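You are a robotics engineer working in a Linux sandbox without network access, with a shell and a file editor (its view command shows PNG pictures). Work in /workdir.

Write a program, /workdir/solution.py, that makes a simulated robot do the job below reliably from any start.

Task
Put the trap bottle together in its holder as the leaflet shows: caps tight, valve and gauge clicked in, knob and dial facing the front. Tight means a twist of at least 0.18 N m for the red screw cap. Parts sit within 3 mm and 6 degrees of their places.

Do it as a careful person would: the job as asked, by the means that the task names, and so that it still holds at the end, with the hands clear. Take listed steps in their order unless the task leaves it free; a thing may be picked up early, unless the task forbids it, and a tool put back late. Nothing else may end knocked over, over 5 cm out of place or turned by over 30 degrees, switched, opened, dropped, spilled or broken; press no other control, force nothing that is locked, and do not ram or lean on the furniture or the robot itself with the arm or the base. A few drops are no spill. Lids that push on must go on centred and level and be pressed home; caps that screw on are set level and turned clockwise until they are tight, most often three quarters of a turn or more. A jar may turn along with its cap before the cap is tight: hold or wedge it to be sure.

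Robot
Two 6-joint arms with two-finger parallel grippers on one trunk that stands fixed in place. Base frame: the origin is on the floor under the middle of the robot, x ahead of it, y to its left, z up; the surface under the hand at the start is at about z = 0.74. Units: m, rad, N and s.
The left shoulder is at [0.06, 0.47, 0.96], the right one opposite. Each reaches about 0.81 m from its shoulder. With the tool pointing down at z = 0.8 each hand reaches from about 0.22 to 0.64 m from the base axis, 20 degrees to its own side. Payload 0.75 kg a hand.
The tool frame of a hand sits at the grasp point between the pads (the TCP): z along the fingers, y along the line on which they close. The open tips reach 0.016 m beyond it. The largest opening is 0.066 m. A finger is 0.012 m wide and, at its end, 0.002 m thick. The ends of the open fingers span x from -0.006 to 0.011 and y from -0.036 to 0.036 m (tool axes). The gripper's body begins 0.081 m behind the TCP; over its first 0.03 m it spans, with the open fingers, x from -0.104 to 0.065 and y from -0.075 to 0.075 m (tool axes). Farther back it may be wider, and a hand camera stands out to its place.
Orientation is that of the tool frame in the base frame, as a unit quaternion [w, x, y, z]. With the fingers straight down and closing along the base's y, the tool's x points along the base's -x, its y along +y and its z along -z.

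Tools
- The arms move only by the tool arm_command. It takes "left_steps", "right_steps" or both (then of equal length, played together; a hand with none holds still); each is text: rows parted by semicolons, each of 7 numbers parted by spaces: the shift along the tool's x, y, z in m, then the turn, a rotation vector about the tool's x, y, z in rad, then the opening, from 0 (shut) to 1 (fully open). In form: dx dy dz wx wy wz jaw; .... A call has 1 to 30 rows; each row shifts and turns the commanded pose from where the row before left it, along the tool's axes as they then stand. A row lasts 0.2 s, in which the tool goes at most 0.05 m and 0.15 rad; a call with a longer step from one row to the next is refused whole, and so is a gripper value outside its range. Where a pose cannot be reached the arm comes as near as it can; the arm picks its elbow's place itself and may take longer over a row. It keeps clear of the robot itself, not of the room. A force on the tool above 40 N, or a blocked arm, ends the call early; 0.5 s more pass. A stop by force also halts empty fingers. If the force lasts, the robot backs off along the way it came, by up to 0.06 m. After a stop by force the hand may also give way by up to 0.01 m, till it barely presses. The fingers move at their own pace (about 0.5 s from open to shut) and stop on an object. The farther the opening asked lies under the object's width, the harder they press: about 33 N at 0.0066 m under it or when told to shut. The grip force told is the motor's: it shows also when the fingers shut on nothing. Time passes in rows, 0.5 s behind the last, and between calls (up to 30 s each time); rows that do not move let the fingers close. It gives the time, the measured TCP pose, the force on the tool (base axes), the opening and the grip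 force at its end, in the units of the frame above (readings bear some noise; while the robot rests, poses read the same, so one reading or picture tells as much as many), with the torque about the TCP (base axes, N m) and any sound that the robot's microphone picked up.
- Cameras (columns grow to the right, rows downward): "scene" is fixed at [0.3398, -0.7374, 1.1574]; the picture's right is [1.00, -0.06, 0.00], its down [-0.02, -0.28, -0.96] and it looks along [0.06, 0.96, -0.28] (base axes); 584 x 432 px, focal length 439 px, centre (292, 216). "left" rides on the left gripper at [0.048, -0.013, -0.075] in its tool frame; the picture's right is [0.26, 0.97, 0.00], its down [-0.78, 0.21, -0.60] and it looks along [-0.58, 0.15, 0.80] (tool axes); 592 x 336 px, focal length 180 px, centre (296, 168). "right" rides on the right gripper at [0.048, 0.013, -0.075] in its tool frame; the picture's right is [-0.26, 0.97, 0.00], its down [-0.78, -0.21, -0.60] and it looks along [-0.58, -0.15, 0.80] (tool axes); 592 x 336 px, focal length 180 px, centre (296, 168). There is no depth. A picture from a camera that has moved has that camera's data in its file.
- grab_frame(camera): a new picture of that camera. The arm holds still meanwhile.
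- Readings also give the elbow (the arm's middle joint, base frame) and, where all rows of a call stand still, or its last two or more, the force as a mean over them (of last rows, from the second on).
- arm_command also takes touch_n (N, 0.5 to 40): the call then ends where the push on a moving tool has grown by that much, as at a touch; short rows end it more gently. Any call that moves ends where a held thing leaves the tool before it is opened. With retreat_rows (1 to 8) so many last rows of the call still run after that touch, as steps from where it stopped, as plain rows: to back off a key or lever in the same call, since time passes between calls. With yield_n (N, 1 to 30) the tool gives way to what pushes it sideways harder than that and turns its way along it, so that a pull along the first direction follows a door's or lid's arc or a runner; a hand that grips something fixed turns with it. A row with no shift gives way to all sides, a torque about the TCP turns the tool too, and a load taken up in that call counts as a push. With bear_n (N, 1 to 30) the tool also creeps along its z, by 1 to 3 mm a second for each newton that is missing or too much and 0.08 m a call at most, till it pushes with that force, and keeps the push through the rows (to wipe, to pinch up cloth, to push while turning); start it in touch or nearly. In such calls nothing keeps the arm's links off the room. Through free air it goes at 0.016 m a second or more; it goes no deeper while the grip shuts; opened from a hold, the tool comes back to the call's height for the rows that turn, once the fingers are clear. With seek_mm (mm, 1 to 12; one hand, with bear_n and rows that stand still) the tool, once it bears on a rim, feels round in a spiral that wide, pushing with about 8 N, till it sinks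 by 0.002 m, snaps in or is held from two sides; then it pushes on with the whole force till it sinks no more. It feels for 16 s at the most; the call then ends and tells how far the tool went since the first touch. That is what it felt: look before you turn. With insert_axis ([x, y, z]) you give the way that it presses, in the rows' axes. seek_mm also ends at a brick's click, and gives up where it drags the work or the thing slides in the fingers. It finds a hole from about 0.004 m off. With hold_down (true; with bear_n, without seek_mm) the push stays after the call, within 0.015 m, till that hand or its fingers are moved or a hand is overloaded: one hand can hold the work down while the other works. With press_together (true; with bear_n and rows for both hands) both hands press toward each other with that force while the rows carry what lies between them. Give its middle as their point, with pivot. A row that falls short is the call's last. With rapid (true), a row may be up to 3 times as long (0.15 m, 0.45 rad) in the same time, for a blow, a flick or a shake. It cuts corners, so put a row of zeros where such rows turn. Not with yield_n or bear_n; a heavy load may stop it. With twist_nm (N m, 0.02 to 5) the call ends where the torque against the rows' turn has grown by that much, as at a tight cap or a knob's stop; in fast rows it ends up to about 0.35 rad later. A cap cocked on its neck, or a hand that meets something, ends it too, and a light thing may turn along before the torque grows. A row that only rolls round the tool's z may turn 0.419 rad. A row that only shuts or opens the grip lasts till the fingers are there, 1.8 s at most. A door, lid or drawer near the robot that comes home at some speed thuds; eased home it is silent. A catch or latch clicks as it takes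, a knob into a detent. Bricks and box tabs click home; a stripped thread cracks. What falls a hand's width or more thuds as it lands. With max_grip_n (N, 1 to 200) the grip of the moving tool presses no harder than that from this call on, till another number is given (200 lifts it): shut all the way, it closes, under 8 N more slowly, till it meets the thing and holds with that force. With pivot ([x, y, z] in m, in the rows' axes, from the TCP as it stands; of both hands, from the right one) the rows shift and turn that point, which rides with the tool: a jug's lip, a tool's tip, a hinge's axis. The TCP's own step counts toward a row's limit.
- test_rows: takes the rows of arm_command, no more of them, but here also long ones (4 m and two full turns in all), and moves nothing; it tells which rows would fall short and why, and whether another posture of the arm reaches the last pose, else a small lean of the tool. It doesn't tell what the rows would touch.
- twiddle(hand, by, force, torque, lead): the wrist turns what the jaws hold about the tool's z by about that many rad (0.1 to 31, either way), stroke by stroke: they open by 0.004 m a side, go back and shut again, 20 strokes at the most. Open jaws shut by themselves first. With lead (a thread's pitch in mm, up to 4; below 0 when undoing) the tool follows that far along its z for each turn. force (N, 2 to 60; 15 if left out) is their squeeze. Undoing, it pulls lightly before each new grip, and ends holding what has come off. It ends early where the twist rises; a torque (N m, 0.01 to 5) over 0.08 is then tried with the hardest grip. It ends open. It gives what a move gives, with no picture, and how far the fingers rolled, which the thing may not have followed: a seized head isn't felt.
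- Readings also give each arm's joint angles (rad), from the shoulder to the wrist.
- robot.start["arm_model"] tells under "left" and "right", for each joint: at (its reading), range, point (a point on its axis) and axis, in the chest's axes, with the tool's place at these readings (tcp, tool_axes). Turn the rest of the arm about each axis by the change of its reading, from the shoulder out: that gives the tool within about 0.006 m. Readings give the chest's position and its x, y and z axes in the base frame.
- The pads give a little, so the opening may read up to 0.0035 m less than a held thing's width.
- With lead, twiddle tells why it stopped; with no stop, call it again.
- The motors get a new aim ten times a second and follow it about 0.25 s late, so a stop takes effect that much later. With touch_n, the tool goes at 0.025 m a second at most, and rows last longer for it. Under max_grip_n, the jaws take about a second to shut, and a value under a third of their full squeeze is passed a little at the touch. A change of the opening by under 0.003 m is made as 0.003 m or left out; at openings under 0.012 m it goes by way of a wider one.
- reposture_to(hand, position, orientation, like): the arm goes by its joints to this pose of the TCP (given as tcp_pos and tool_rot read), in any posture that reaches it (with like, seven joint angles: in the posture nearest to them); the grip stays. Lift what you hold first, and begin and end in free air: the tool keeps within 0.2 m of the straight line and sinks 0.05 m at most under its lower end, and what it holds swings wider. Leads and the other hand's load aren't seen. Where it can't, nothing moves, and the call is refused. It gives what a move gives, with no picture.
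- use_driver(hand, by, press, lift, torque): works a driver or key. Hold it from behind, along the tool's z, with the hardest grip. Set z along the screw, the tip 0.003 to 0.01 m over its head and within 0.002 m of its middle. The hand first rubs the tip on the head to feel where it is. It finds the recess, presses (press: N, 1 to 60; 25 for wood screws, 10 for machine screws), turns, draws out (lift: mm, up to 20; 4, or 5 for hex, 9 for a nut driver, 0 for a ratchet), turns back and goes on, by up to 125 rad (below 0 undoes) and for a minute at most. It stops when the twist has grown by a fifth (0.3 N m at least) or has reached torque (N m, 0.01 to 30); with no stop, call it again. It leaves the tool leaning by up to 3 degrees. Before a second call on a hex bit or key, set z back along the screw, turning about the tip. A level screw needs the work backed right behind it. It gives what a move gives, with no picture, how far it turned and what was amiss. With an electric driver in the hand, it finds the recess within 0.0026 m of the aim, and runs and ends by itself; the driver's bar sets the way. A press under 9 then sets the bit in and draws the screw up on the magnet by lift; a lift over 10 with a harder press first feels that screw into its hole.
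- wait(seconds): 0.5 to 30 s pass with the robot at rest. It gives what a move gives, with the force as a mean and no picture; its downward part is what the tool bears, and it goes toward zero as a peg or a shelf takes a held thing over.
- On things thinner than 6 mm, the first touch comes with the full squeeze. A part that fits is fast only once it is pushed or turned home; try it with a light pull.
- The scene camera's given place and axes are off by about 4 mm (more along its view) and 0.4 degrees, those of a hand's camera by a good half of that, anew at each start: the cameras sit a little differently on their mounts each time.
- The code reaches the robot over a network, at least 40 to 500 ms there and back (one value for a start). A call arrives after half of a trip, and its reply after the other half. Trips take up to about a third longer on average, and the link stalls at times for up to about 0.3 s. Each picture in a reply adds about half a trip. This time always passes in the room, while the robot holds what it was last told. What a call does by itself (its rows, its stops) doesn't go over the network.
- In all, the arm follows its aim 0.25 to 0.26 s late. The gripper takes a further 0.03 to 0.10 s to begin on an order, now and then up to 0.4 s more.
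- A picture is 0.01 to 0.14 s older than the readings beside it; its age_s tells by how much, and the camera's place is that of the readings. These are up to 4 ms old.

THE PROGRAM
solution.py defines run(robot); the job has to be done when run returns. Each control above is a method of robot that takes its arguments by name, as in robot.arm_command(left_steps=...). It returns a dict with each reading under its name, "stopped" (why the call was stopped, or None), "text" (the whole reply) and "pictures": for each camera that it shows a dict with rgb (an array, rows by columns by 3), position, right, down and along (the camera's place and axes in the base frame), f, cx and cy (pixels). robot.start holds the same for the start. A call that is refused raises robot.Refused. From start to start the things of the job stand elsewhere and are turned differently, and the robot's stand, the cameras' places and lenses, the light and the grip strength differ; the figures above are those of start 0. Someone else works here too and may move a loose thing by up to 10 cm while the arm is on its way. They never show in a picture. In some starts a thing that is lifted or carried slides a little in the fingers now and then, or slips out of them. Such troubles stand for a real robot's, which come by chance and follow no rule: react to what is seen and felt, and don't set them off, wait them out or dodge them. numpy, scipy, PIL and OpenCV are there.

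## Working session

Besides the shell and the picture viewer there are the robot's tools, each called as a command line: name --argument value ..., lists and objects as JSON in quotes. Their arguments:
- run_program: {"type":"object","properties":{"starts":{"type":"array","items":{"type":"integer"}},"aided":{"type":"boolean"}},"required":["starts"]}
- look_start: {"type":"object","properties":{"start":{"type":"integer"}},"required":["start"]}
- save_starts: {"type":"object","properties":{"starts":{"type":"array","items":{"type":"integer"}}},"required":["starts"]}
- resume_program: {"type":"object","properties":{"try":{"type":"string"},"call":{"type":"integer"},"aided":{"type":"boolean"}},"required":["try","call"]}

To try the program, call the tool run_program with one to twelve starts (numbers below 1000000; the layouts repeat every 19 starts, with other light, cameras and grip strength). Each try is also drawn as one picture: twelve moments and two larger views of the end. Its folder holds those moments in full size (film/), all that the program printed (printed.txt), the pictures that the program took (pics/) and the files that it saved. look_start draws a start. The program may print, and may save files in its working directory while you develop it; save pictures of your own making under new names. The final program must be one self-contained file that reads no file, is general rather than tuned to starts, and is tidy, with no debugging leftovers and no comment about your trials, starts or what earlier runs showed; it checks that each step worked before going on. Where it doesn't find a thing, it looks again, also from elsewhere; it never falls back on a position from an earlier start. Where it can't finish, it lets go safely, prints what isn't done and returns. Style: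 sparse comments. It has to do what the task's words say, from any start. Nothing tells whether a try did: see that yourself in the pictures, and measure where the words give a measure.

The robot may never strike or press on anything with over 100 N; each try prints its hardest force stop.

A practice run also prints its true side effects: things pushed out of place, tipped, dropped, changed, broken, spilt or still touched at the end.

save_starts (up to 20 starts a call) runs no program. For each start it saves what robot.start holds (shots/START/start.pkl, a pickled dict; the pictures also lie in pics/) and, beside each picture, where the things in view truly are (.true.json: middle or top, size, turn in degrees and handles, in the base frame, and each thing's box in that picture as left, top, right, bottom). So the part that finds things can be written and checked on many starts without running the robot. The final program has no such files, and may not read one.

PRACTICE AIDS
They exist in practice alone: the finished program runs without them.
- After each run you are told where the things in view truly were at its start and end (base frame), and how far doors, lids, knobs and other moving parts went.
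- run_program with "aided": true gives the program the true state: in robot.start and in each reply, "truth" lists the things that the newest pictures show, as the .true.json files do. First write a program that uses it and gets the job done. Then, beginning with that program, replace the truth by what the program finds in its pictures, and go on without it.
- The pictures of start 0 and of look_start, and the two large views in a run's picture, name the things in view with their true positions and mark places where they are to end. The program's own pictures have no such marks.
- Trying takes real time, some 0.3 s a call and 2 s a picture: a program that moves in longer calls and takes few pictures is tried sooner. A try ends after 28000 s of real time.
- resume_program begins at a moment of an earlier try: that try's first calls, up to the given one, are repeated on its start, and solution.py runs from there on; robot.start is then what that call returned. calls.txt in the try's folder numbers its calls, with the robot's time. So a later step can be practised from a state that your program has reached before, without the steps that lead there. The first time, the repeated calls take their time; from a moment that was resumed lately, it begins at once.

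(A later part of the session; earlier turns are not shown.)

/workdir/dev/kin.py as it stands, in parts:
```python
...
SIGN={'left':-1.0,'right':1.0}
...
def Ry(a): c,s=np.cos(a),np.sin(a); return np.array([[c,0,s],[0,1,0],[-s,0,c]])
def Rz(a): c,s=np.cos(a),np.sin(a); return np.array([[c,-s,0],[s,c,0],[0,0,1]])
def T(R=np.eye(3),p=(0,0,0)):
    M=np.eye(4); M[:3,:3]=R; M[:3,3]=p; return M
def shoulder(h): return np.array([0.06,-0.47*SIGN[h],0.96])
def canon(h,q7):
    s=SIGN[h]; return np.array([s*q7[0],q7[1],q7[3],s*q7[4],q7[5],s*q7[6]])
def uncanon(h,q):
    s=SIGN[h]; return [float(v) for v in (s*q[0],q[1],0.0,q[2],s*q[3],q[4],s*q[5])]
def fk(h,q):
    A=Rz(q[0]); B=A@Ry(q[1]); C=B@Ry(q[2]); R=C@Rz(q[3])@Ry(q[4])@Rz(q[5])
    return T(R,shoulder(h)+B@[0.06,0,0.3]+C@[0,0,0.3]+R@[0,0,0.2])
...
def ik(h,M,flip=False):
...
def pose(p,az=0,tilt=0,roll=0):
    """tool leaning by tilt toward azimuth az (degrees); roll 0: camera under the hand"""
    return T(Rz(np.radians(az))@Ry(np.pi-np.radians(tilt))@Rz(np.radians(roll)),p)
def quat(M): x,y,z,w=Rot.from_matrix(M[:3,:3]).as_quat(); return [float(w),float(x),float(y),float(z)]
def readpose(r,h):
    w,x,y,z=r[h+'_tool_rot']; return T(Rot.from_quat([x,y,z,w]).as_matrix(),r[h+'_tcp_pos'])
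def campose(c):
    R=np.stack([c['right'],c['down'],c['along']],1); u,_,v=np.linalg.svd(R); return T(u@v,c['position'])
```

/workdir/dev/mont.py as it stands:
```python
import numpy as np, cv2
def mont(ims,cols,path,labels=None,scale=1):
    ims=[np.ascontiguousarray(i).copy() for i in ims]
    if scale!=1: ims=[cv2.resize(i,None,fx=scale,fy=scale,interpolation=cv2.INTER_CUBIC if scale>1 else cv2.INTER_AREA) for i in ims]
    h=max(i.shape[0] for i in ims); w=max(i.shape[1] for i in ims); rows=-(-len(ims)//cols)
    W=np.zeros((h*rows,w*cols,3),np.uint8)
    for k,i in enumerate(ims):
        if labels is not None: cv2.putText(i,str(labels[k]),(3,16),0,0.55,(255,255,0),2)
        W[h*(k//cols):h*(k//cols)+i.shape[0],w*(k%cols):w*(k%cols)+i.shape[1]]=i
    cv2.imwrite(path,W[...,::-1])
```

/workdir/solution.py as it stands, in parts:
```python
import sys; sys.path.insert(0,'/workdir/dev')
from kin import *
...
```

View /workdir/v/a.png

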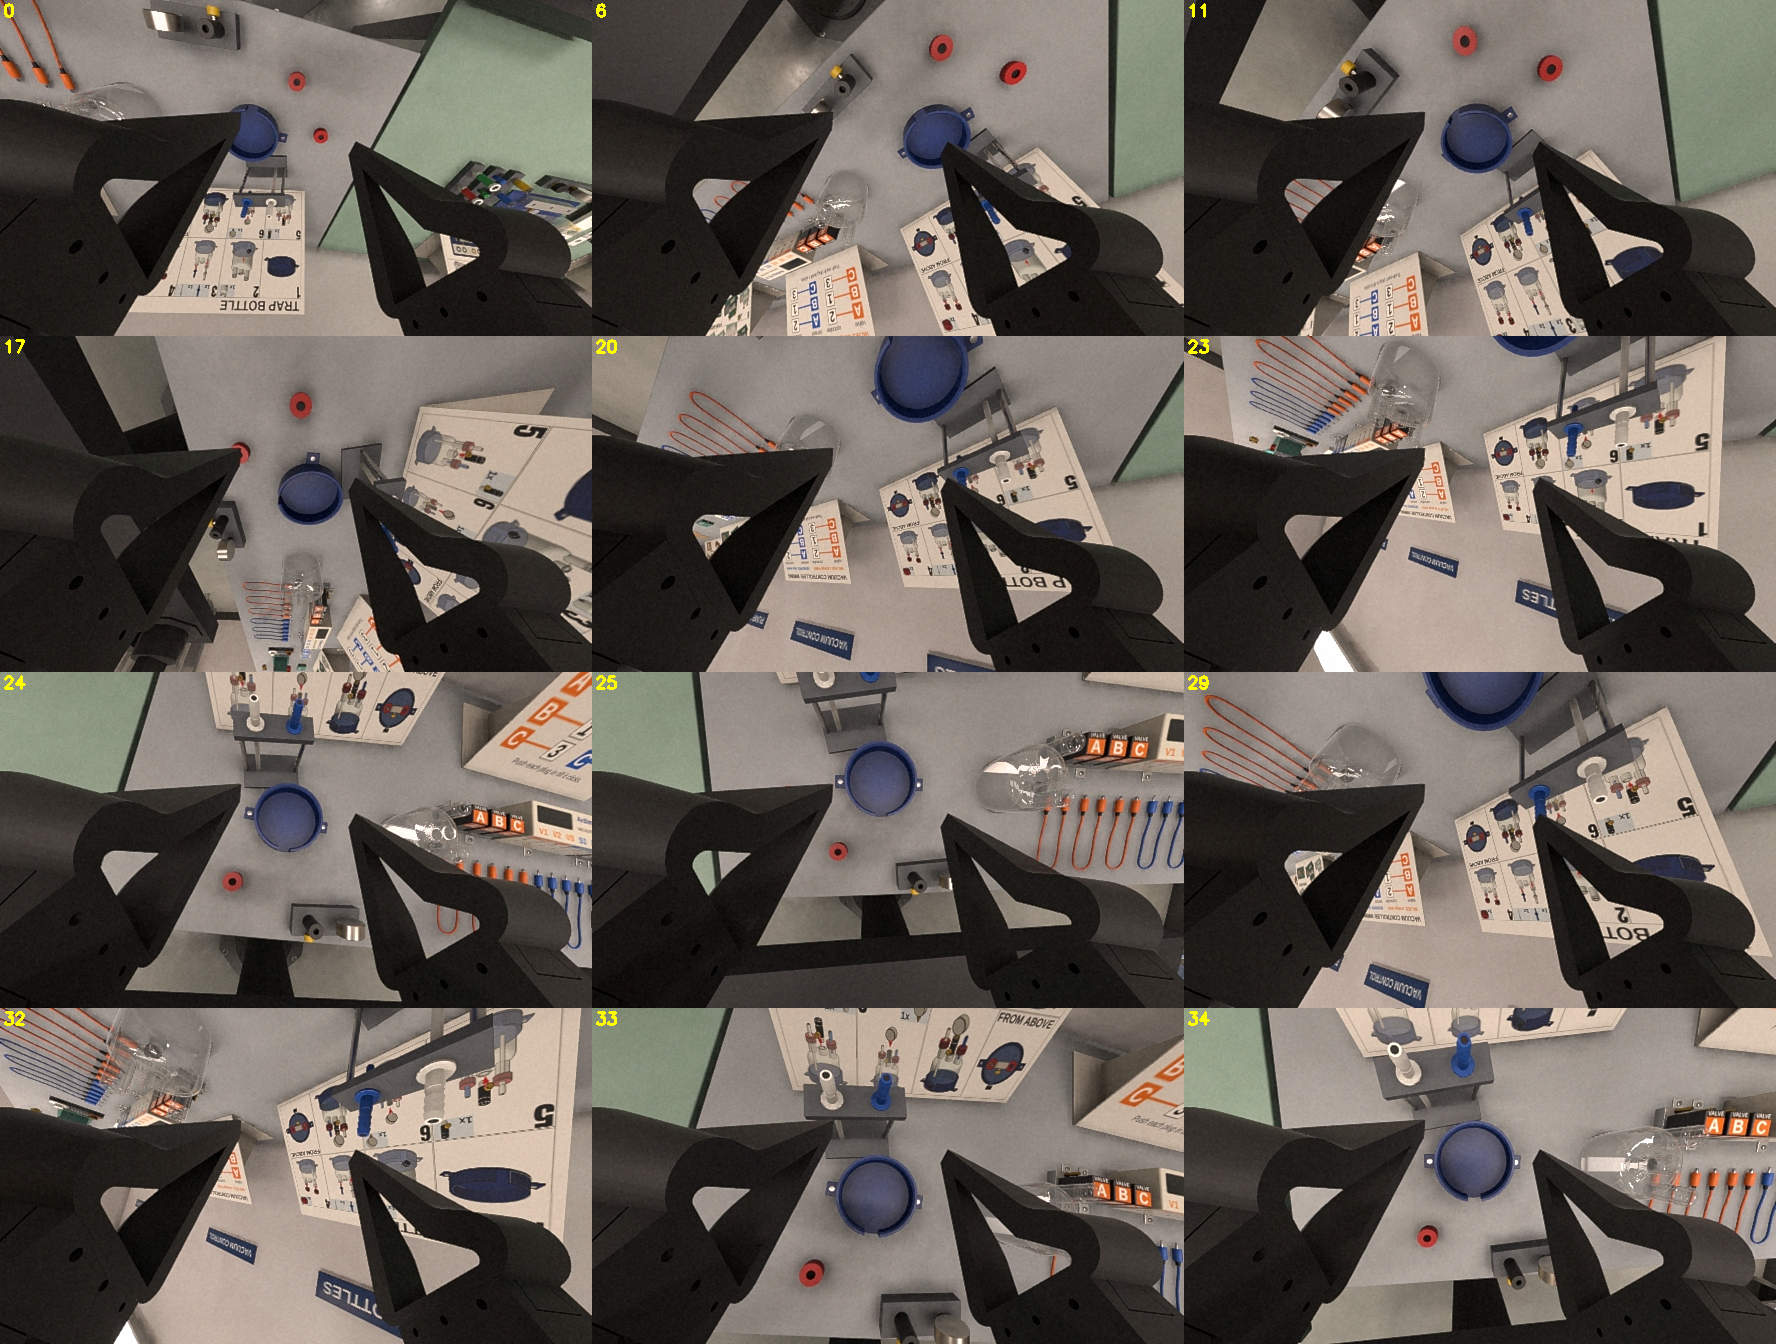

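```bash
cd /workdir; cat > dev/sfm.py <<'E'
import sys; sys.path.insert(0,'/workdir/dev')
from kin import *
import pickle, cv2, itertools
from scipy.optimize import least_squares
from scipy.sparse import lil_matrix, csr_matrix
import scipy.sparse as sp, scipy.sparse.linalg as spl
np.set_printoptions(precision=4,suppress=True,linewidth=170)
def masks(L):
    M={}
    for h in ('left','right'):
        ims=[e['pic']['rgb'].max(-1) for e in L if e['h']==h]
        if not ims: continue
        m=(np.percentile(np.stack(ims),85,axis=0)<85).astype(np.uint8)
        M[h]=cv2.dilate(cv2.morphologyEx(m,cv2.MORPH_OPEN,np.ones((3,3))),np.ones((11,11)))==0
    return M
def run(path):
    D=pickle.load(open(path+'/log.pkl','rb')); L=D['log']; MK=masks(L)
    sift=cv2.SIFT_create(1500,contrastThreshold=0.025,enable_precise_upscale=True)
    F=[]
    for e in L:
        g=cv2.cvtColor(e['pic']['rgb'],cv2.COLOR_RGB2GRAY)
        k,d=sift.detectAndCompute(g,MK[e['h']].astype(np.uint8))
        uv=np.array([p.pt for p in k])+0.5; sz=np.array([p.size for p in k]); ok=sz<12
        d=np.sqrt(d/d.sum(1,keepdims=True))
        F.append((uv[ok],d[ok].astype(np.float32)))
    C=[campose(e['pic']) for e in L]; f=179.9; c0=np.array([296,168.])
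    rays=[np.c_[(u-c0)/f,np.ones(len(u))] for u,_ in F]
    par={}
    def find(a):
        while par.setdefault(a,a)!=a: par[a]=par[par[a]]; a=par[a]
        return a
    E=[]
    for i,j in itertools.combinations(range(len(L)),2):
        S=F[i][1]@F[j][1].T; b=S.argmax(1); s=np.sort(S,1)[:,-2:]
        d=np.sqrt(np.maximum(2-2*s,0)); ok=(d[:,1]<0.75*d[:,0])&(S.argmax(0)[b]==np.arange(len(b)))
        a=np.nonzero(ok)[0]; b=b[ok]
        if len(a)<15: continue
        Em,inl=cv2.findEssentialMat(rays[i][a,:2],rays[j][b,:2],np.eye(3),cv2.RANSAC,0.999,0.7/f)
        if inl is None or inl.sum()<15: continue
        for x,y in zip(a[inl[:,0]>0],b[inl[:,0]>0]): E.append((i,x,j,y)); par[find((i,x))]=find((j,y))
    tr={}
    for k in list(par): tr.setdefault(find(k),[]).append(k)
    obs=[];X=[]
    for t in tr.values():
        if len(t)<3 or len({i for i,_ in t})<len(t): continue
        A=np.zeros((3,3));b=np.zeros(3)
        for i,x in t:
            r=C[i][:3,:3]@rays[i][x]; r/=np.linalg.norm(r); P=np.eye(3)-np.outer(r,r); A+=P; b+=P@C[i][:3,3]
        if np.linalg.eigvalsh(A)[0]<0.02: continue
        p=np.linalg.solve(A,b)
        pc=np.array([(p-C[i][:3,3])@C[i][:3,:3] for i,_ in t])
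        if pc[:,2].min()<0.05: continue
        er=np.linalg.norm(pc[:,:2]/pc[:,2:]-np.array([rays[i][x,:2] for i,x in t]),axis=1)
        if er.max()>0.25: continue
        for i,x in t: obs.append((i,len(X),*rays[i][x,:2]))
        X.append(p)
    obs=np.array(obs); X=np.array(X); print(len(X),len(obs))
    Ct=np.array(C); ci=obs[:,0].astype(int); pi=obs[:,1].astype(int); n=len(C)
    for it in range(40):
        R=Ct[ci,:3,:3]; pc=np.einsum('ni,nij->nj',X[pi]-Ct[ci,:3,3],R); z=np.maximum(pc[:,2],0.02)
        r=(pc[:,:2]/z[:,None]-obs[:,2:])*f; e=np.linalg.norm(r,axis=1); sc=max(0.4,8*0.8**it); w=1/np.sqrt(1+(e/sc)**2)/0.3
        Jp=np.zeros((len(r),2,3)); Jp[:,0,0]=Jp[:,1,1]=f/z; Jp[:,:,2]=-f*pc[:,:2]/z[:,None]**2
        JX=Jp@R.transpose(0,2,1); Jw=np.cross(Jp,pc[:,None,:])
        J=np.concatenate([-JX,Jw,JX],2)*w[:,None,None]
        cols=np.concatenate([6*ci[:,None]+np.arange(6),6*n+3*pi[:,None]+np.arange(3)],1)
        J=csr_matrix((J.ravel(),(np.repeat(np.arange(2*len(r)),9),np.repeat(cols[:,None,:],2,1).ravel())),shape=(2*len(r),6*n+3*len(X)))
        pr=np.concatenate([np.r_[Ct[i,:3,3]-C[i][:3,3],Rot.from_matrix(C[i][:3,:3].T@Ct[i,:3,:3]).as_rotvec()] for i in range(n)])
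        pw=np.r_[np.tile([1/.01**2]*3+[1/.06**2]*3,n),np.zeros(3*len(X))]
        H=J.T@J+sp.diags(pw+1e3); g=J.T@(r*w[:,None]).ravel()+pw*np.r_[pr,np.zeros(3*len(X))]
        d=-spl.spsolve(H.tocsc(),g,permc_spec='MMD_AT_PLUS_A')
        for i in range(n):
            Ct[i,:3,3]+=d[6*i:6*i+3]; Ct[i,:3,:3]=Ct[i,:3,:3]@Rot.from_rotvec(d[6*i+3:6*i+6]).as_matrix()
        X+=d[6*n:].reshape(-1,3)
    print('median',np.median(e),'inl',(e<1).mean())
    cnt=np.bincount(ci[e<1],minlength=n); print(cnt)
    pickle.dump(dict(C=Ct,X=X,obs=obs,e=e,cnt=cnt),open(path+'/sfm.pkl','wb'))
if __name__=='__main__': run(sys.argv[1])
E
time python3 dev/sfm.py runs/004_start5; python3 - <<'E'
import sys; sys.path.insert(0,'/workdir/dev')
from kin import *; import pickle
np.set_printoptions(precision=1,suppress=True,linewidth=170)
L=pickle.load(open('/workdir/runs/004_start5/log.pkl','rb'))['log']; S=pickle.load(open('/workdir/runs/004_start5/sfm.pkl','rb'))
for i,e in enumerate(L):
    if i%3: continue
    C=campose(e['pic']); M=e['tool']; Mt=S['C'][i]@np.linalg.inv(C)@M
    print(i,e['h'][0],S['cnt'][i],np.degrees(e['q']).round(0),'dp',(Mt[:3,3]-M[:3,3])*1e3,'dr(tool)',np.degrees(Rot.from_matrix(M[:3,:3].T@Mt[:3,:3]).as_rotvec()),'cmd-err',(M[:3,3]-e['cmd'][:3,3])*1e3)
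E
```

```text
1083 6970
median 0.2287002876673775 inl 0.8563845050215209
[ 75  64 103  29   5  64  76  50  25  10  58  54  59  23   8  57  61  60  26   2  68  85  74  78  68  29  16  40  44  82  81  63  65  61  17  17  37  62  87  67  79  78
  58  25  18  57  51  79  70  62  57   7  39  67 101 104   5 116  68  75  78   5  72  51  49  72   4  84  53  49  81   4  96  32  65 109  72  61  73  44  25 107  53  87
  88  55  91  84  28  11  71  55  69  61  41  97  75  37  31 109  88  67  19  76  24]
0 l 75 [-52.  19.  64.  -0.  99. -52.] dp [-1.5 -3.7  2.3] dr(tool) [ 1.6 -0.8  1.6] cmd-err [ -1.   -1.2 -17.9]
3 l 29 [ -52.   19.   63.   -0.  100. -102.] dp [  8.2 -10.2   0.3] dr(tool) [1.  0.6 1.2] cmd-err [ -0.5  -1.  -12.9]
6 l 76 [-58.  33.  52.   0.  97.  -8.] dp [-2.2 -3.   2.2] dr(tool) [ 0.8 -1.6  1.7] cmd-err [  0.1   3.3 -10. ]
9 l 10 [ -58.   33.   51.   -0.   97. -158.] dp [ 6.5 -4.6 -2.6] dr(tool) [0.2 1.4 1.2] cmd-err [-0.5  2.  -9.5]
12 l 59 [-46.  28.  64.  -0.  90.  54.] dp [-2.  -1.7  1.7] dr(tool) [-1.  -1.2  1.6] cmd-err [ -1.1  -0.4 -16.6]
15 l 57 [-35.  25.  69.  -0.  88. -35.] dp [-0.6 -1.7  1.5] dr(tool) [ 1.  -1.3  1.7] cmd-err [ -0.8  -1.3 -16.3]
18 l 26 [-35.  25.  69.  -0.  88. -84.] dp [ 2.8 -4.4 -1.2] dr(tool) [ 1.4 -0.3  1.4] cmd-err [ -1.2  -0.7 -15.1]
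21 l 85 [-56.  29.  62.  21.  77. -58.] dp [-4.3 -4.2  1.4] dr(tool) [ 1.6 -0.7  1.6] cmd-err [ -0.5   3.1 -11.8]
24 l 68 [-62.  23.  79.  44.  63. 102.] dp [-5.1 -2.3  1.5] dr(tool) [-1.7 -0.4  1.6] cmd-err [ -0.4   3.9 -12.1]
27 l 40 [-49.  17.  85.   4.  46.  83.] dp [-2.7 -0.1  2.6] dr(tool) [-1.6 -0.5  1.6] cmd-err [  2.1   1.4 -18.7]
30 l 81 [-49.  42.  47.  19.  77. -50.] dp [-3.9 -3.4  0.9] dr(tool) [ 1.4 -1.   1.6] cmd-err [ -1.9   3.5 -12.6]
33 l 61 [-54.  34.  69.  43.  57. 109.] dp [-5.9 -2.7  1.2] dr(tool) [-1.6  0.1  1.6] cmd-err [ -0.8   4.2 -12.2]
36 l 37 [-42.  30.  73.  -2.  45.  93.] dp [-2.4  0.8  3.5] dr(tool) [-1.4 -0.1  1.5] cmd-err [  1.4   2.5 -23.2]
39 l 67 [-39.  27.  68.  17.  67. -43.] dp [-3.3 -2.9  1.4] dr(tool) [ 1.2 -1.2  1.6] cmd-err [ -1.8   3.6 -11.5]
42 l 58 [-44.  20.  87.  42.  47. 114.] dp [-5.3 -2.   1.1] dr(tool) [-1.5  0.3  1.7] cmd-err [ -1.7   4.6 -11.5]
45 l 57 [-31.  20.  84. -11.  44. 110.] dp [-2.1  2.5  3.2] dr(tool) [-1.3  0.6  1.6] cmd-err [  0.7   2.1 -18.8]
48 l 70 [-48.  50.  33. -16.  75.  33.] dp [-2.5  0.5  2.8] dr(tool) [-0.7 -1.5  1.4] cmd-err [ -0.3  -0.4 -27.5]
51 l 7 [ -44.   42.   53.  -37.   59. -122.] dp [ 0.6 -0.5  3.2] dr(tool) [1.7 0.2 1.4] cmd-err [ -1.9  -1.  -26.3]
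54 r 101 [ 52.  18.  64.   0. 100.  52.] dp [ 1.8 -1.3 -0.1] dr(tool) [-0.4  1.1 -0.1] cmd-err [-0.3 -1.1 -8.6]
57 r 116 [ 52.  18.  63.   0. 100.   2.] dp [ 3.7 -0.8  0.3] dr(tool) [-1.   0.6 -0.2] cmd-err [ 0.5 -0.1 -8.1]
60 r 78 [ 58.  33.  51.   0.  97. 108.] dp [1.5 0.7 2.1] dr(tool) [ 0.6  1.1 -0.1] cmd-err [ 0.5 -1.5 -9.8]
63 r 51 [ 58.  33.  51.  -0.  98. -42.] dp [ 2.9  0.6 -0.7] dr(tool) [-0.8 -0.2 -0.2] cmd-err [ 0.6 -2.4 -9.8]
66 r 4 [ 46.  28.  64.   0.  90. 145.] dp [-15.2   8.2  -6.6] dr(tool) [ 0.9 -0.2 -0.9] cmd-err [ -1.8   0.2 -15.9]
69 r 49 [35. 25. 69.  0. 88. 34.] dp [ 2.8 -0.6 -1. ] dr(tool) [-0.6  1.2 -0.2] cmd-err [ -0.4   0.9 -15.8]
72 r 96 [ 35.  25.  69.  -0.  88. -15.] dp [ 3.4  0.5 -2.3] dr(tool) [-1.   0.3 -0.1] cmd-err [ -0.3   0.1 -15. ]
75 r 109 [ 58.  36.  50. -21.  82.  58.] dp [ 0.8 -1.  -2. ] dr(tool) [-0.2  1.   0.3] cmd-err [ -0.4  -2.3 -11.3]
78 r 73 [  63.   29.   70.  -43.   67. -104.] dp [ 1.4  1.8 -2.1] dr(tool) [-0.3 -0.7  0.5] cmd-err [  0.   -3.2 -11.2]
81 r 107 [ 52.  22.  78.  -6.  48. 100.] dp [ 0.3 -1.6 -2.4] dr(tool) [0.4 0.9 0.5] cmd-err [  1.7  -1.4 -20.6]
84 r 88 [ 51.  53.  27. -19.  86.  49.] dp [-0.1 -1.6 -1.9] dr(tool) [-0.5  1.2  0.1] cmd-err [ -1.2  -1.7 -12.7]
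87 r 84 [  56.   39.   59.  -41.   61. -111.] dp [ 1.   2.7 -3.1] dr(tool) [-0.3 -0.6  0.6] cmd-err [ -1.   -3.7 -13.6]
90 r 71 [45. 34. 65.  0. 48. 90.] dp [ 0.1 -0.6 -3. ] dr(tool) [0.4 1.  0.5] cmd-err [  0.   -1.4 -24.2]
93 r 61 [ 42.  32.  60. -17.  71.  45.] dp [ 1.1 -1.2 -3. ] dr(tool) [-0.5  1.1  0.3] cmd-err [ -1.8  -3.1 -11.8]
96 r 75 [  47.   24.   81.  -42.   51. -113.] dp [ 1.8  1.8 -3.6] dr(tool) [-0.2 -0.6  0.7] cmd-err [ -1.6  -3.9 -12.1]
99 r 109 [34. 23. 80.  8. 45. 75.] dp [ 1.  -0.7 -2.8] dr(tool) [0.3 1.3 0.5] cmd-err [  1.   -2.6 -21. ]
102 r 19 [ 46.  47.  41.  33.  62. 128.] dp [-0.6 -1.6 -0.1] dr(tool) [1.  0.9 0.2] cmd-err [ -2.5  -0.5 -15. ]
real	1m1.614s
user	1m42.203s
sys	0m0.874s
```

```bash
cd /workdir; cat > dev/fitk.py <<'E'
import sys; sys.path.insert(0,'/workdir/dev')
from kin import *; import pickle
from scipy.optimize import least_squares
np.set_printoptions(precision=2,suppress=True,linewidth=170)
path=sys.argv[1]
L=pickle.load(open(path+'/log.pkl','rb'))['log']; S=pickle.load(open(path+'/sfm.pkl','rb'))
def D(v): return T(Rot.from_rotvec(v[3:6]).as_matrix(),v[:3])
mount={h:np.mean([np.linalg.inv(fk(h,e['q']))@campose(e['pic']) for e in L if e['h']==h],0) for h in SIGN}
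def grav(h,q):
    A=Rz(q[0]); B=A@Ry(q[1]); C=B@Ry(q[2]); Dd=C@Rz(q[3]); E=Dd@Ry(q[4]); R=E@Rz(q[5])
    e=B@[0.06,0,0.3]; w=e+C@[0,0,.3]
    ms=[(0.8,e*.6,1),(0.7,(e+w)/2,2),(0.7,w+R@[-0.01,0,0.08],5)]
    ax=[A[:,2],A[:,1],A[:,1],C[:,2],Dd[:,1],R[:,2]]; pt=[0*e,0*e,e,w,w,w]
    return np.array([sum(np.cross(p-pt[j],[0,0,-9.8*m])@ax[j] for m,p,k in ms if k>=j) for j in range(6)])
U=[i for i in range(len(L)) if S['cnt'][i]>=35]
Q={}
for i in U:
    e=L[i]; h=e['h']; M=campose(e['pic'])@np.linalg.inv(mount[h]); q=ik(h,M); Q[i]=(q if q is not None else e['q'])
G={i:grav(L[i]['h'],Q[i]) for i in U}
def make(parts):
    sizes=dict(off=6,cam=6,base=6,grav=6,scale=6,tool=6,w=6)
    def unpack(x):
        P={};k=7
        for h in SIGN:
            P[h]={n:np.zeros(6) for n in sizes}
            for n in parts: P[h][n]=x[k:k+6]; k+=6
        return P
    def res(x,raw=False):
        P=unpack(x); out=[]
        for i in U:
            h=L[i]['h']; p=P[h]; q=Q[i]
            q2=q+p['off']+p['grav']*G[i]+p['scale']*q
            M=fk(h,q2)
            M=M@T(Rz(-q2[5]))@D(p['w'])@T(Rz(q2[5]))
            M=T(p=shoulder(h))@D(p['base'])@T(p=-shoulder(h))@M@mount[h]@D(p['cam'])
            C=S['C'][i].copy(); C[:3,3]=[.5,0,.9]+(C[:3,3]-[.5,0,.9])*(1+x[6]); C=T(p=[.5,0,.9])@D(x[:6])@T(p=[-.5,0,-.9])@C
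            out.append(np.r_[(C[:3,3]-M[:3,3])*1e3,np.degrees(C[:3,:3]@Rot.from_matrix(M[:3,:3].T@C[:3,:3]).as_rotvec())])
        out=np.array(out)
        return out if raw else np.r_[(out*[1,1,1,5,5,5]).ravel(),x*5]
    r=least_squares(res,np.zeros(7+12*len(parts)),loss='soft_l1')
    o=res(r.x,True); print(parts,'rms',np.sqrt((o**2).mean(0)),'glob',r.x[:3]*1e3,np.degrees(r.x[3:6]),r.x[6].round(4))
    for h,p in unpack(r.x).items():
        for n in parts: print('   ',h,n,np.r_[p[n][:3]*1e3,np.degrees(p[n][3:])] if n in('cam','base','w') else np.degrees(p[n]))
for parts in (['off','cam'],['off','cam','grav'],['off','cam','w'],['off','cam','grav','w'],['off','cam','grav','w','scale']): make(parts)
E
time python3 dev/fitk.py runs/004_start5
```

```text
['off', 'cam'] rms [0.57 0.53 0.73 0.08 0.1  0.06] glob [ 2.8  -5.65  7.72] [-0.33 -0.64 -0.56] -0.0004
    left off [-0.36 -0.42 -0.   -0.02 -1.85  0.91]
    left cam [ 0.03  1.15 -3.18 -0.11 -0.62  0.68]
    right off [-0.6   0.13 -0.8   0.3   0.86 -0.07]
    right cam [-1.63  2.43 -2.43  0.14  0.05 -0.05]
['off', 'cam', 'grav'] rms [0.57 0.53 0.69 0.07 0.1  0.06] glob [ 2.84 -5.37  7.44] [-0.31 -0.63 -0.55] -0.0
    left off [-0.34 -0.52 -0.95  0.   -1.8   0.92]
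    left cam [ 0.03  1.08 -3.01 -0.12 -0.63  0.67]
    left grav [ 0.    0.01  0.32  0.3  -0.28  0.04]
    right off [-0.59  0.32 -2.69  0.33  0.93 -0.08]
    right cam [-1.65  2.36 -2.3   0.15  0.04 -0.06]
    right grav [ 0.   -0.02  0.58 -0.25 -0.64  0.9 ]
['off', 'cam', 'w'] rms [0.56 0.52 0.72 0.08 0.1  0.06] glob [ 2.49 -5.37  7.14] [-0.34 -0.63 -0.54] -0.0005
    left off [-0.34 -0.3  -0.1  -0.01 -0.95  0.61]
    left cam [-0.19  0.27 -1.96 -0.1  -0.44  0.43]
    left w [-2.26 -0.31 -1.77  0.01 -0.93  0.61]
    right off [-0.58  0.22 -0.86  0.26  0.43 -0.05]
    right cam [-1.61  1.41 -1.05  0.14  0.03 -0.03]
    right w [ 1.74  0.36 -1.69 -0.04  0.41 -0.05]
['off', 'cam', 'grav', 'w'] rms [0.56 0.5  0.67 0.07 0.1  0.06] glob [ 2.77 -4.5   7.42] [-0.34 -0.65 -0.5 ] -0.0003
    left off [-0.29 -0.4   0.52  0.   -0.95  0.61]
    left cam [-0.18  0.32 -2.01 -0.11 -0.45  0.43]
    left grav [-0.    0.01 -0.18  0.28  0.08  0.13]
    left w [-2.   -0.12 -1.83  0.   -0.93  0.61]
    right off [-0.56  0.32 -3.73  0.27  0.49 -0.05]
    right cam [-1.63  1.27 -0.84  0.15  0.02 -0.05]
    right grav [-0.   -0.03  0.92 -0.3  -0.89  0.95]
    right w [ 0.86  0.54 -1.44 -0.05  0.48 -0.05]
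['off', 'cam', 'grav', 'w', 'scale'] rms [0.55 0.5  0.66 0.07 0.1  0.06] glob [ 2.74 -4.06  7.75] [-0.31 -0.68 -0.48] -0.0006
    left off [-0.22  0.03  0.2   0.04 -0.99  0.61]
    left cam [-0.21  0.34 -2.01 -0.11 -0.46  0.43]
    left grav [-0.   -0.08 -0.01  0.12  0.22  0.32]
    left w [-2.07 -0.31 -1.85 -0.   -0.97  0.61]
    left scale [ 0.05  0.24 -0.15 -0.08  0.04 -0.  ]
    right off [-0.53  0.72 -4.49  0.27  0.45 -0.05]
    right cam [-1.61  1.28 -0.71  0.12  0.02 -0.04]
    right grav [ 0.   -0.12  1.16  0.27 -0.82  0.17]
    right w [ 0.52  0.59 -1.33 -0.04  0.44 -0.05]
    right scale [-0.01  0.32 -0.01  0.28  0.07  0.  ]
real	0m25.383s
user	0m30.171s
sys	0m0.064s
```

```bash
cd /workdir; cat > dev/expl.py <<'E'
import sys; sys.path.insert(0,'/workdir/dev')
from kin import *
import pickle
class Ex:
    def __init__(s,robot): s.r=robot; s.log=[]; s.last=robot.start
    def go(s,h,M,pic=True):
        q=ik(h,M)
        if q is None: print('no ik',h,M[:3,3]); return False
        try: r=s.r.reposture_to(hand=h,position=[float(v) for v in M[:3,3]],orientation=quat(M),like=uncanon(h,q))
        except s.r.Refused as e: print('refused',e); return False
        if r['stopped']: print(r['stopped'])
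        if pic: s.snap(h,M)
        return True
    def snap(s,h,M=None,wait=True):
        if wait: s.last=s.r.wait(seconds=0.5)
        r=s.last; g=s.r.grab_frame(camera=h)
        if h=='scene': s.log.append(dict(h=h,pic=g['pictures'][h],truth=g.get('truth'))); return
        s.log.append(dict(h=h,cmd=M,q=canon(h,r[h+'_joint angles']),tool=readpose(r,h),pic=g['pictures'][h],truth=g.get('truth'),F=r.get(h+'_mean force'),tq=r[h+'_ft_torque'],gap=r[h+'_finger_gap']))
    def jaw(s,h,j): s.last=s.r.arm_command(**{h+'_steps':f'0 0 0 0 0 0 {j}'})
    def save(s): pickle.dump(dict(log=s.log,start=s.r.start),open('log.pkl','wb')); print(len(s.log))
E
cat > solution.py <<'E'
import sys; sys.path.insert(0,'/workdir/dev')
from expl import *
def run(robot):
    X=Ex(robot); X.go('left',pose([.33,.4,1.08]),False)
    h='right'
    b=np.array([.484,-.227])
    def P(c,dx,dy,z): return [c[0]+dx,c[1]+dy,z]
    X.go(h,pose(P(b,-.05,0,1.0)))
    for az in (0,40,80,-40,-80):
        d=-.02*np.array([np.cos(np.radians(az)),np.sin(np.radians(az))])
        X.go(h,pose(P(b,*d,.94),az,0,0))
    for az in (0,40,80,-30):
        d=-.09*np.array([np.cos(np.radians(az)),np.sin(np.radians(az))])
        X.go(h,pose(P(b,*d,.94),az,15,0))
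    X.go(h,pose(P(b,0,0,1.0),0,45,180))
    for z in (.97,.93): X.go(h,pose(P(b,0.01,0,z),0,45,180))
    X.go(h,pose(P(b,-0.03,0,.93),0,45,180))
    X.go(h,pose(P(b,-0.03,0,1.0),0,45,180))
    X.go(h,pose([.3,-.1,1.0]))
    for c in ([.302,-.03],[.304,-.09]):
        for az in (0,50,-50,100,170):
            d=-.02*np.array([np.cos(np.radians(az)),np.sin(np.radians(az))])
            X.go(h,pose(P(c,*d,.885),az,0,0))
    X.go(h,pose([.3,-.1,1.0]),False)
    for j in (0.66,0.33,0.0,1): X.jaw(h,j); X.snap(h)
    X.go(h,pose([.33,-.4,1.08]),False)
    h='left'
    X.go(h,pose([.35,.12,1.0]))
    for j in (0.66,0.33,0.0,1): X.jaw(h,j); X.snap(h)
    for az in (0,-50,-100): X.go(h,pose([.345,.125,.85],az))
    X.go(h,pose([.345,.125,.81],-50))
    X.go(h,pose([.40,.10,.88],-40))
    X.go(h,pose([.43,.07,.86],-20,10))
    X.go(h,pose([.43,.1,1.0],-20,10))
    X.go(h,pose([.47,.11,.93],-20,20))
    X.go(h,pose([.51,.10,.93],-10,30))
    X.go(h,pose([.51,.10,1.0],-10,30))
    X.go(h,pose([.56,.10,.98],-10,45,180))
    X.go(h,pose([.50,.05,.96],-10,45,180))
    X.go(h,pose([.48,.04,.89],-5,35,180))
    X.go(h,pose([.48,.04,1.0],-5,35,180))
    X.save()
E
```

```text
(no output)
```

run_program --starts '[5]'

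```text
start 5: the program ran to its end; ended at 137 s after 150 calls; force stops 0; side effects: none; picture: runs/005_start5/film.png
truly, at the start (base frame, m): three-neck bottle middle [0.484, -0.227, 0.81], turned -2.0 degrees; long dip tube middle [0.571, 0.114, 0.833], turned -78.0 degrees; short outlet tube middle [0.582, 0.064, 0.876], turned -78.0 degrees; red screw cap middle [0.452, 0.202, 0.749], turned 38.0 degrees; red screw cap middle [0.349, 0.12, 0.749], turned -97.0 degrees; vent valve middle [0.291, -0.027, 0.782], turned -85.0 degrees; vacuum gauge middle [0.304, -0.091, 0.789], turned -85.0 degrees; fitting block middle [0.302, -0.061, 0.753], turned -85.0 degrees; tube stand middle [0.577, 0.089, 0.806], turned -78.0 degrees; orange lead middle [0.359, -0.352, 0.743]; orange plug middle [0.451, -0.329, 0.746], turned 90.0 degrees; orange plug middle [0.451, -0.376, 0.746], turned 90.0 degrees; orange plug middle [0.451, -0.424, 0.746], turned 90.0 degrees; orange lead middle [0.359, -0.447, 0.743]
truly, at the end (base frame, m): three-neck bottle middle [0.484, -0.227, 0.81], turned -2.0 degrees; long dip tube middle [0.571, 0.114, 0.833], turned -78.0 degrees; short outlet tube middle [0.582, 0.064, 0.876], turned -78.0 degrees; red screw cap middle [0.452, 0.202, 0.749], turned 38.0 degrees; red screw cap middle [0.349, 0.12, 0.749], turned -97.0 degrees; vent valve middle [0.291, -0.027, 0.782], turned -85.0 degrees; vacuum gauge middle [0.304, -0.091, 0.789], turned -85.0 degrees; tube stand middle [0.577, 0.089, 0.806], turned -78.0 degrees; fitting block middle [0.302, -0.061, 0.753], turned -85.0 degrees; leaflet middle [0.773, 0.022, 0.873], turned -79.0 degrees; orange lead middle [0.359, -0.352, 0.743]; orange lead middle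 [0.359, -0.447, 0.743]; orange plug middle [0.451, -0.376, 0.746], turned 90.0 degrees; orange plug middle [0.451, -0.424, 0.746], turned 90.0 degrees; orange plug middle [0.451, -0.329, 0.746], turned 90.0 degrees; orange plug middle [0.451, -0.471, 0.746], turned 90.0 degrees
49
```

```bash
cd /workdir; python3 -c "
import sys; sys.path.insert(0,'dev')
from mont import *; import pickle
L=pickle.load(open('runs/005_start5/log.pkl','rb'))['log']
ix=[1,3,6,8,12,13,15,17,19,23,28,29]
mont([L[i]['pic']['rgb'] for i in ix],3,'v/a.png',ix)
ix=[35,38,39,40,41,42,44,45,46,47]
mont([L[i]['pic']['rgb'] for i in ix],3,'v/b.png',ix)
"
```

```text
(no output)
```

View /workdir/v/a.png

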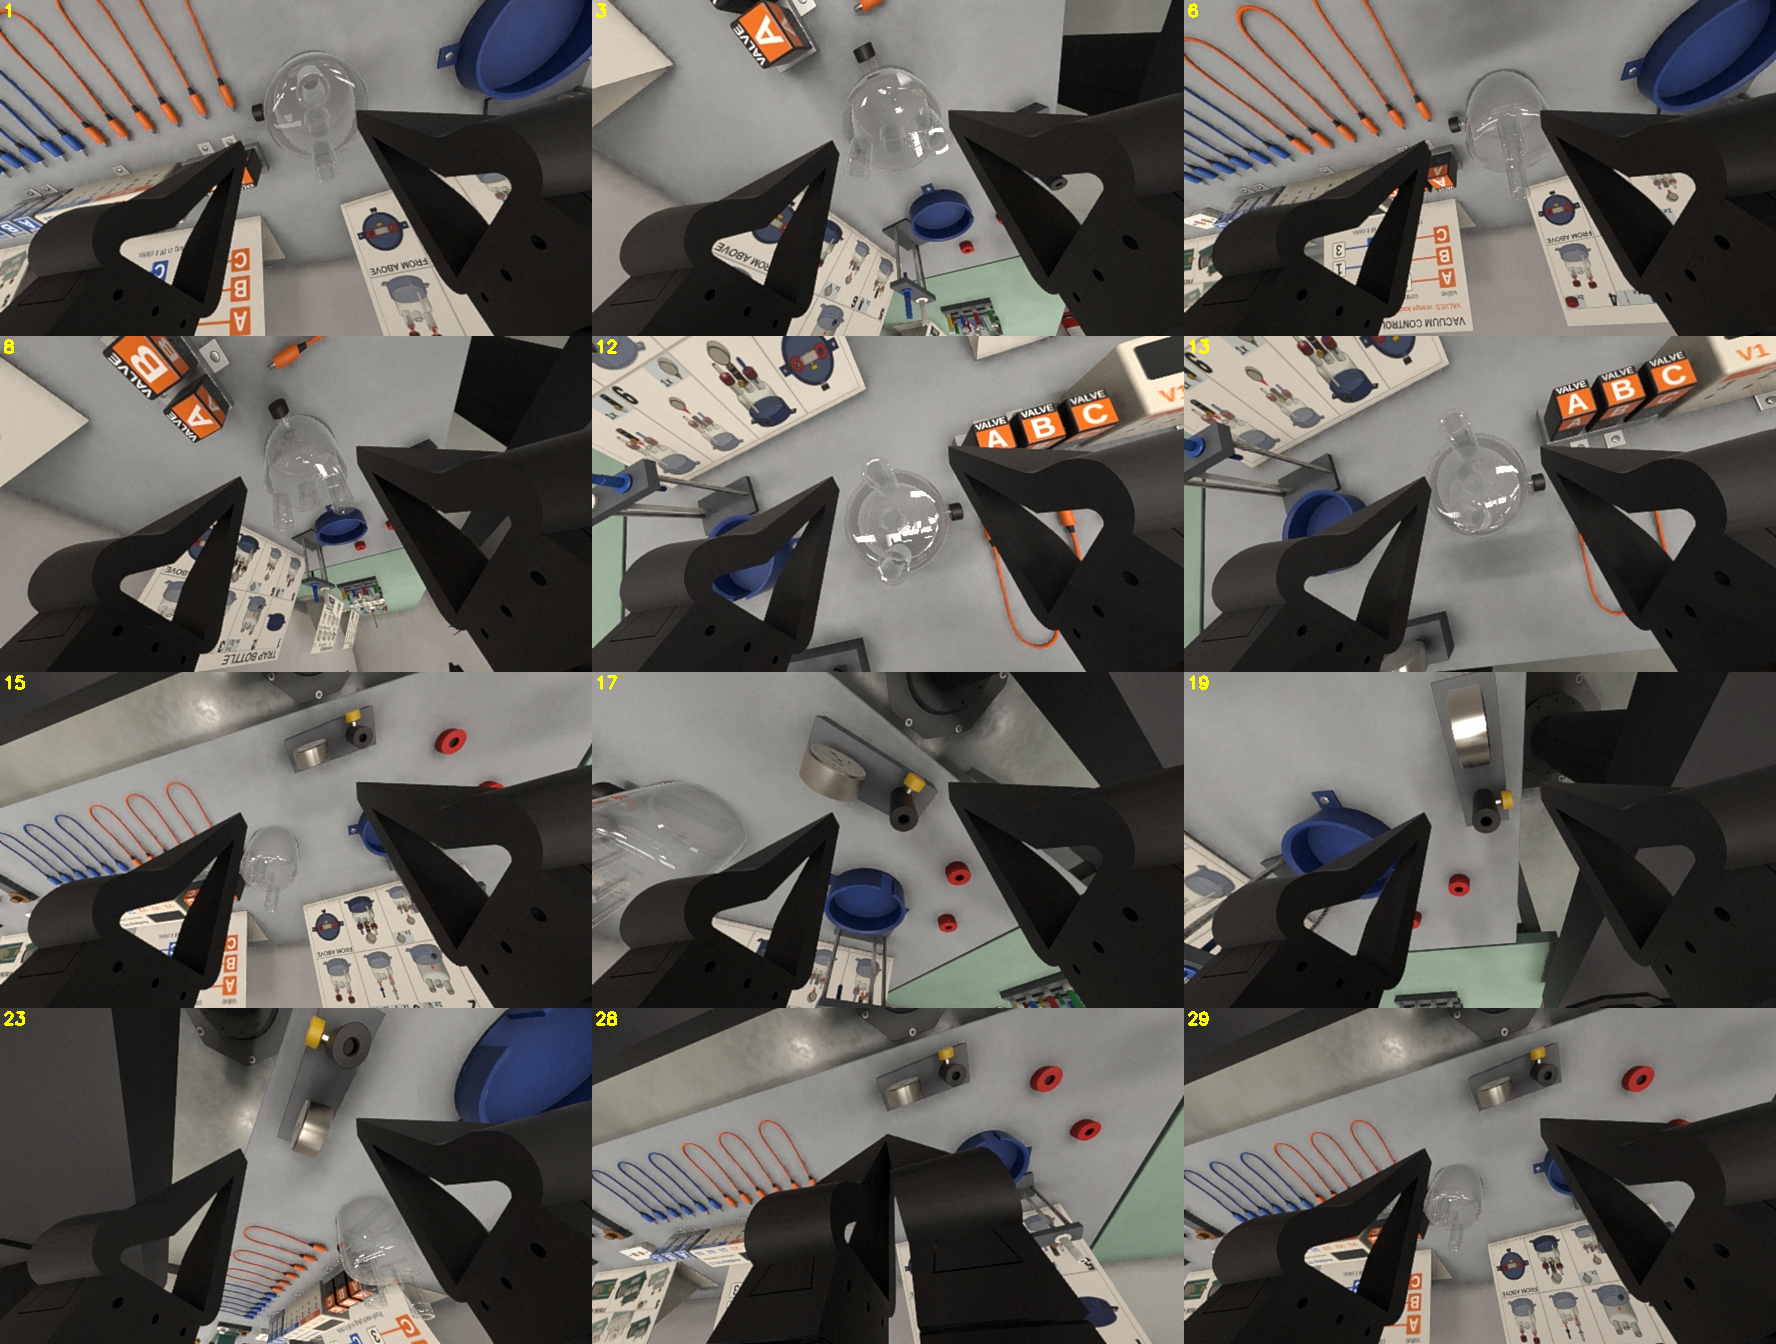

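View /workdir/v/b.png

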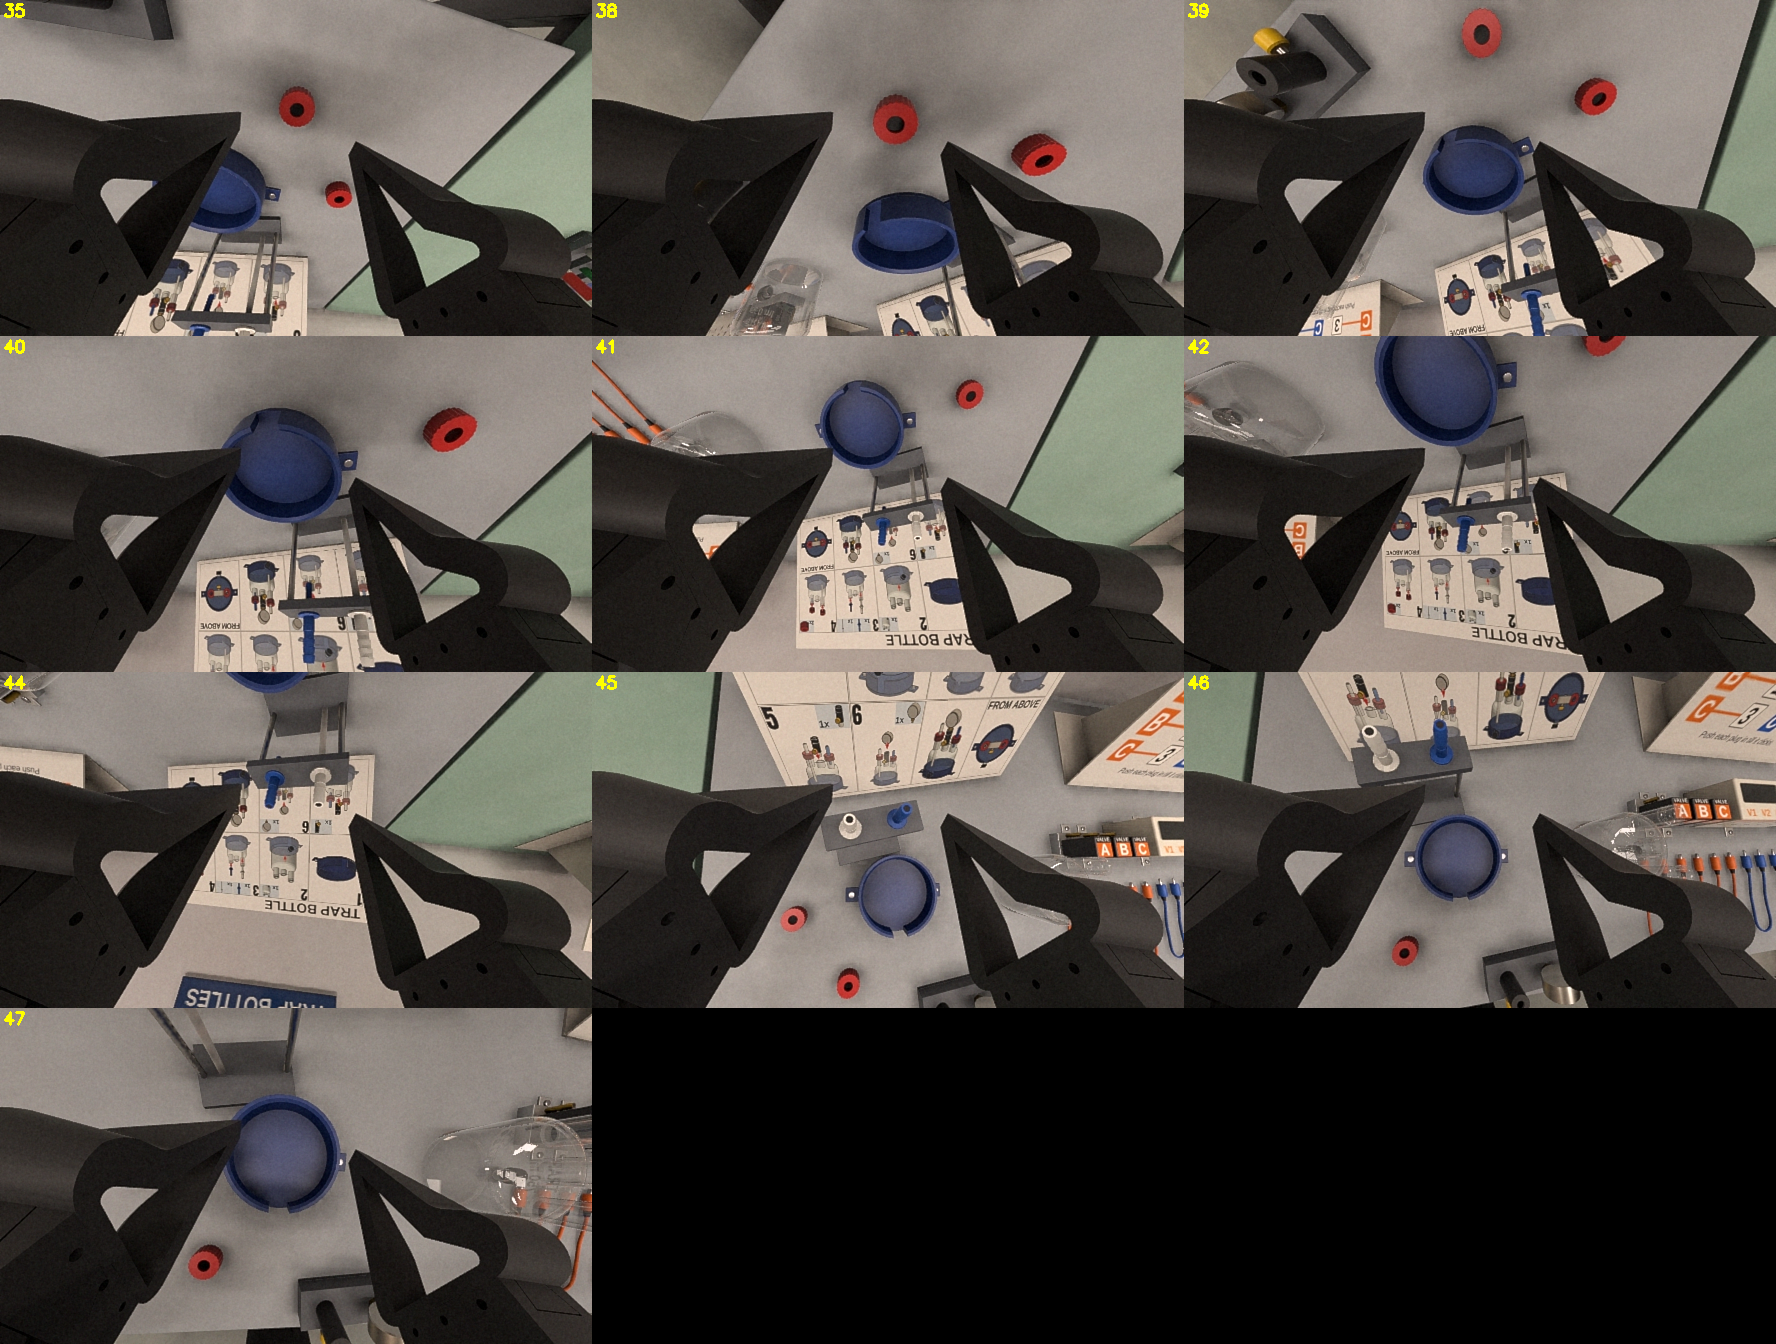

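```bash
cd /workdir; python3 -c "
import sys; sys.path.insert(0,'dev')
from mont import *; import pickle
L=pickle.load(open('runs/005_start5/log.pkl','rb'))['log']
def c(i,x,y,w=146): 
    x0=max(0,x-w//2); y0=max(0,y-w//2); im=L[i]['pic']['rgb'][y0:y0+w,x0:x0+w]
    im=(255*(im/255.)**0.8).astype(np.uint8)
    return cv2.resize(im,None,fx=584/w,fy=584/w,interpolation=cv2.INTER_CUBIC)
mont([c(3,300,110),c(8,305,130),c(12,310,185),c(17,275,100),c(39,100,60),c(40,300,290,100),c(40,290,130),c(38,375,135,190),c(19,290,80,170)],3,'v/a.png')
"
```

```text
(no output)
```

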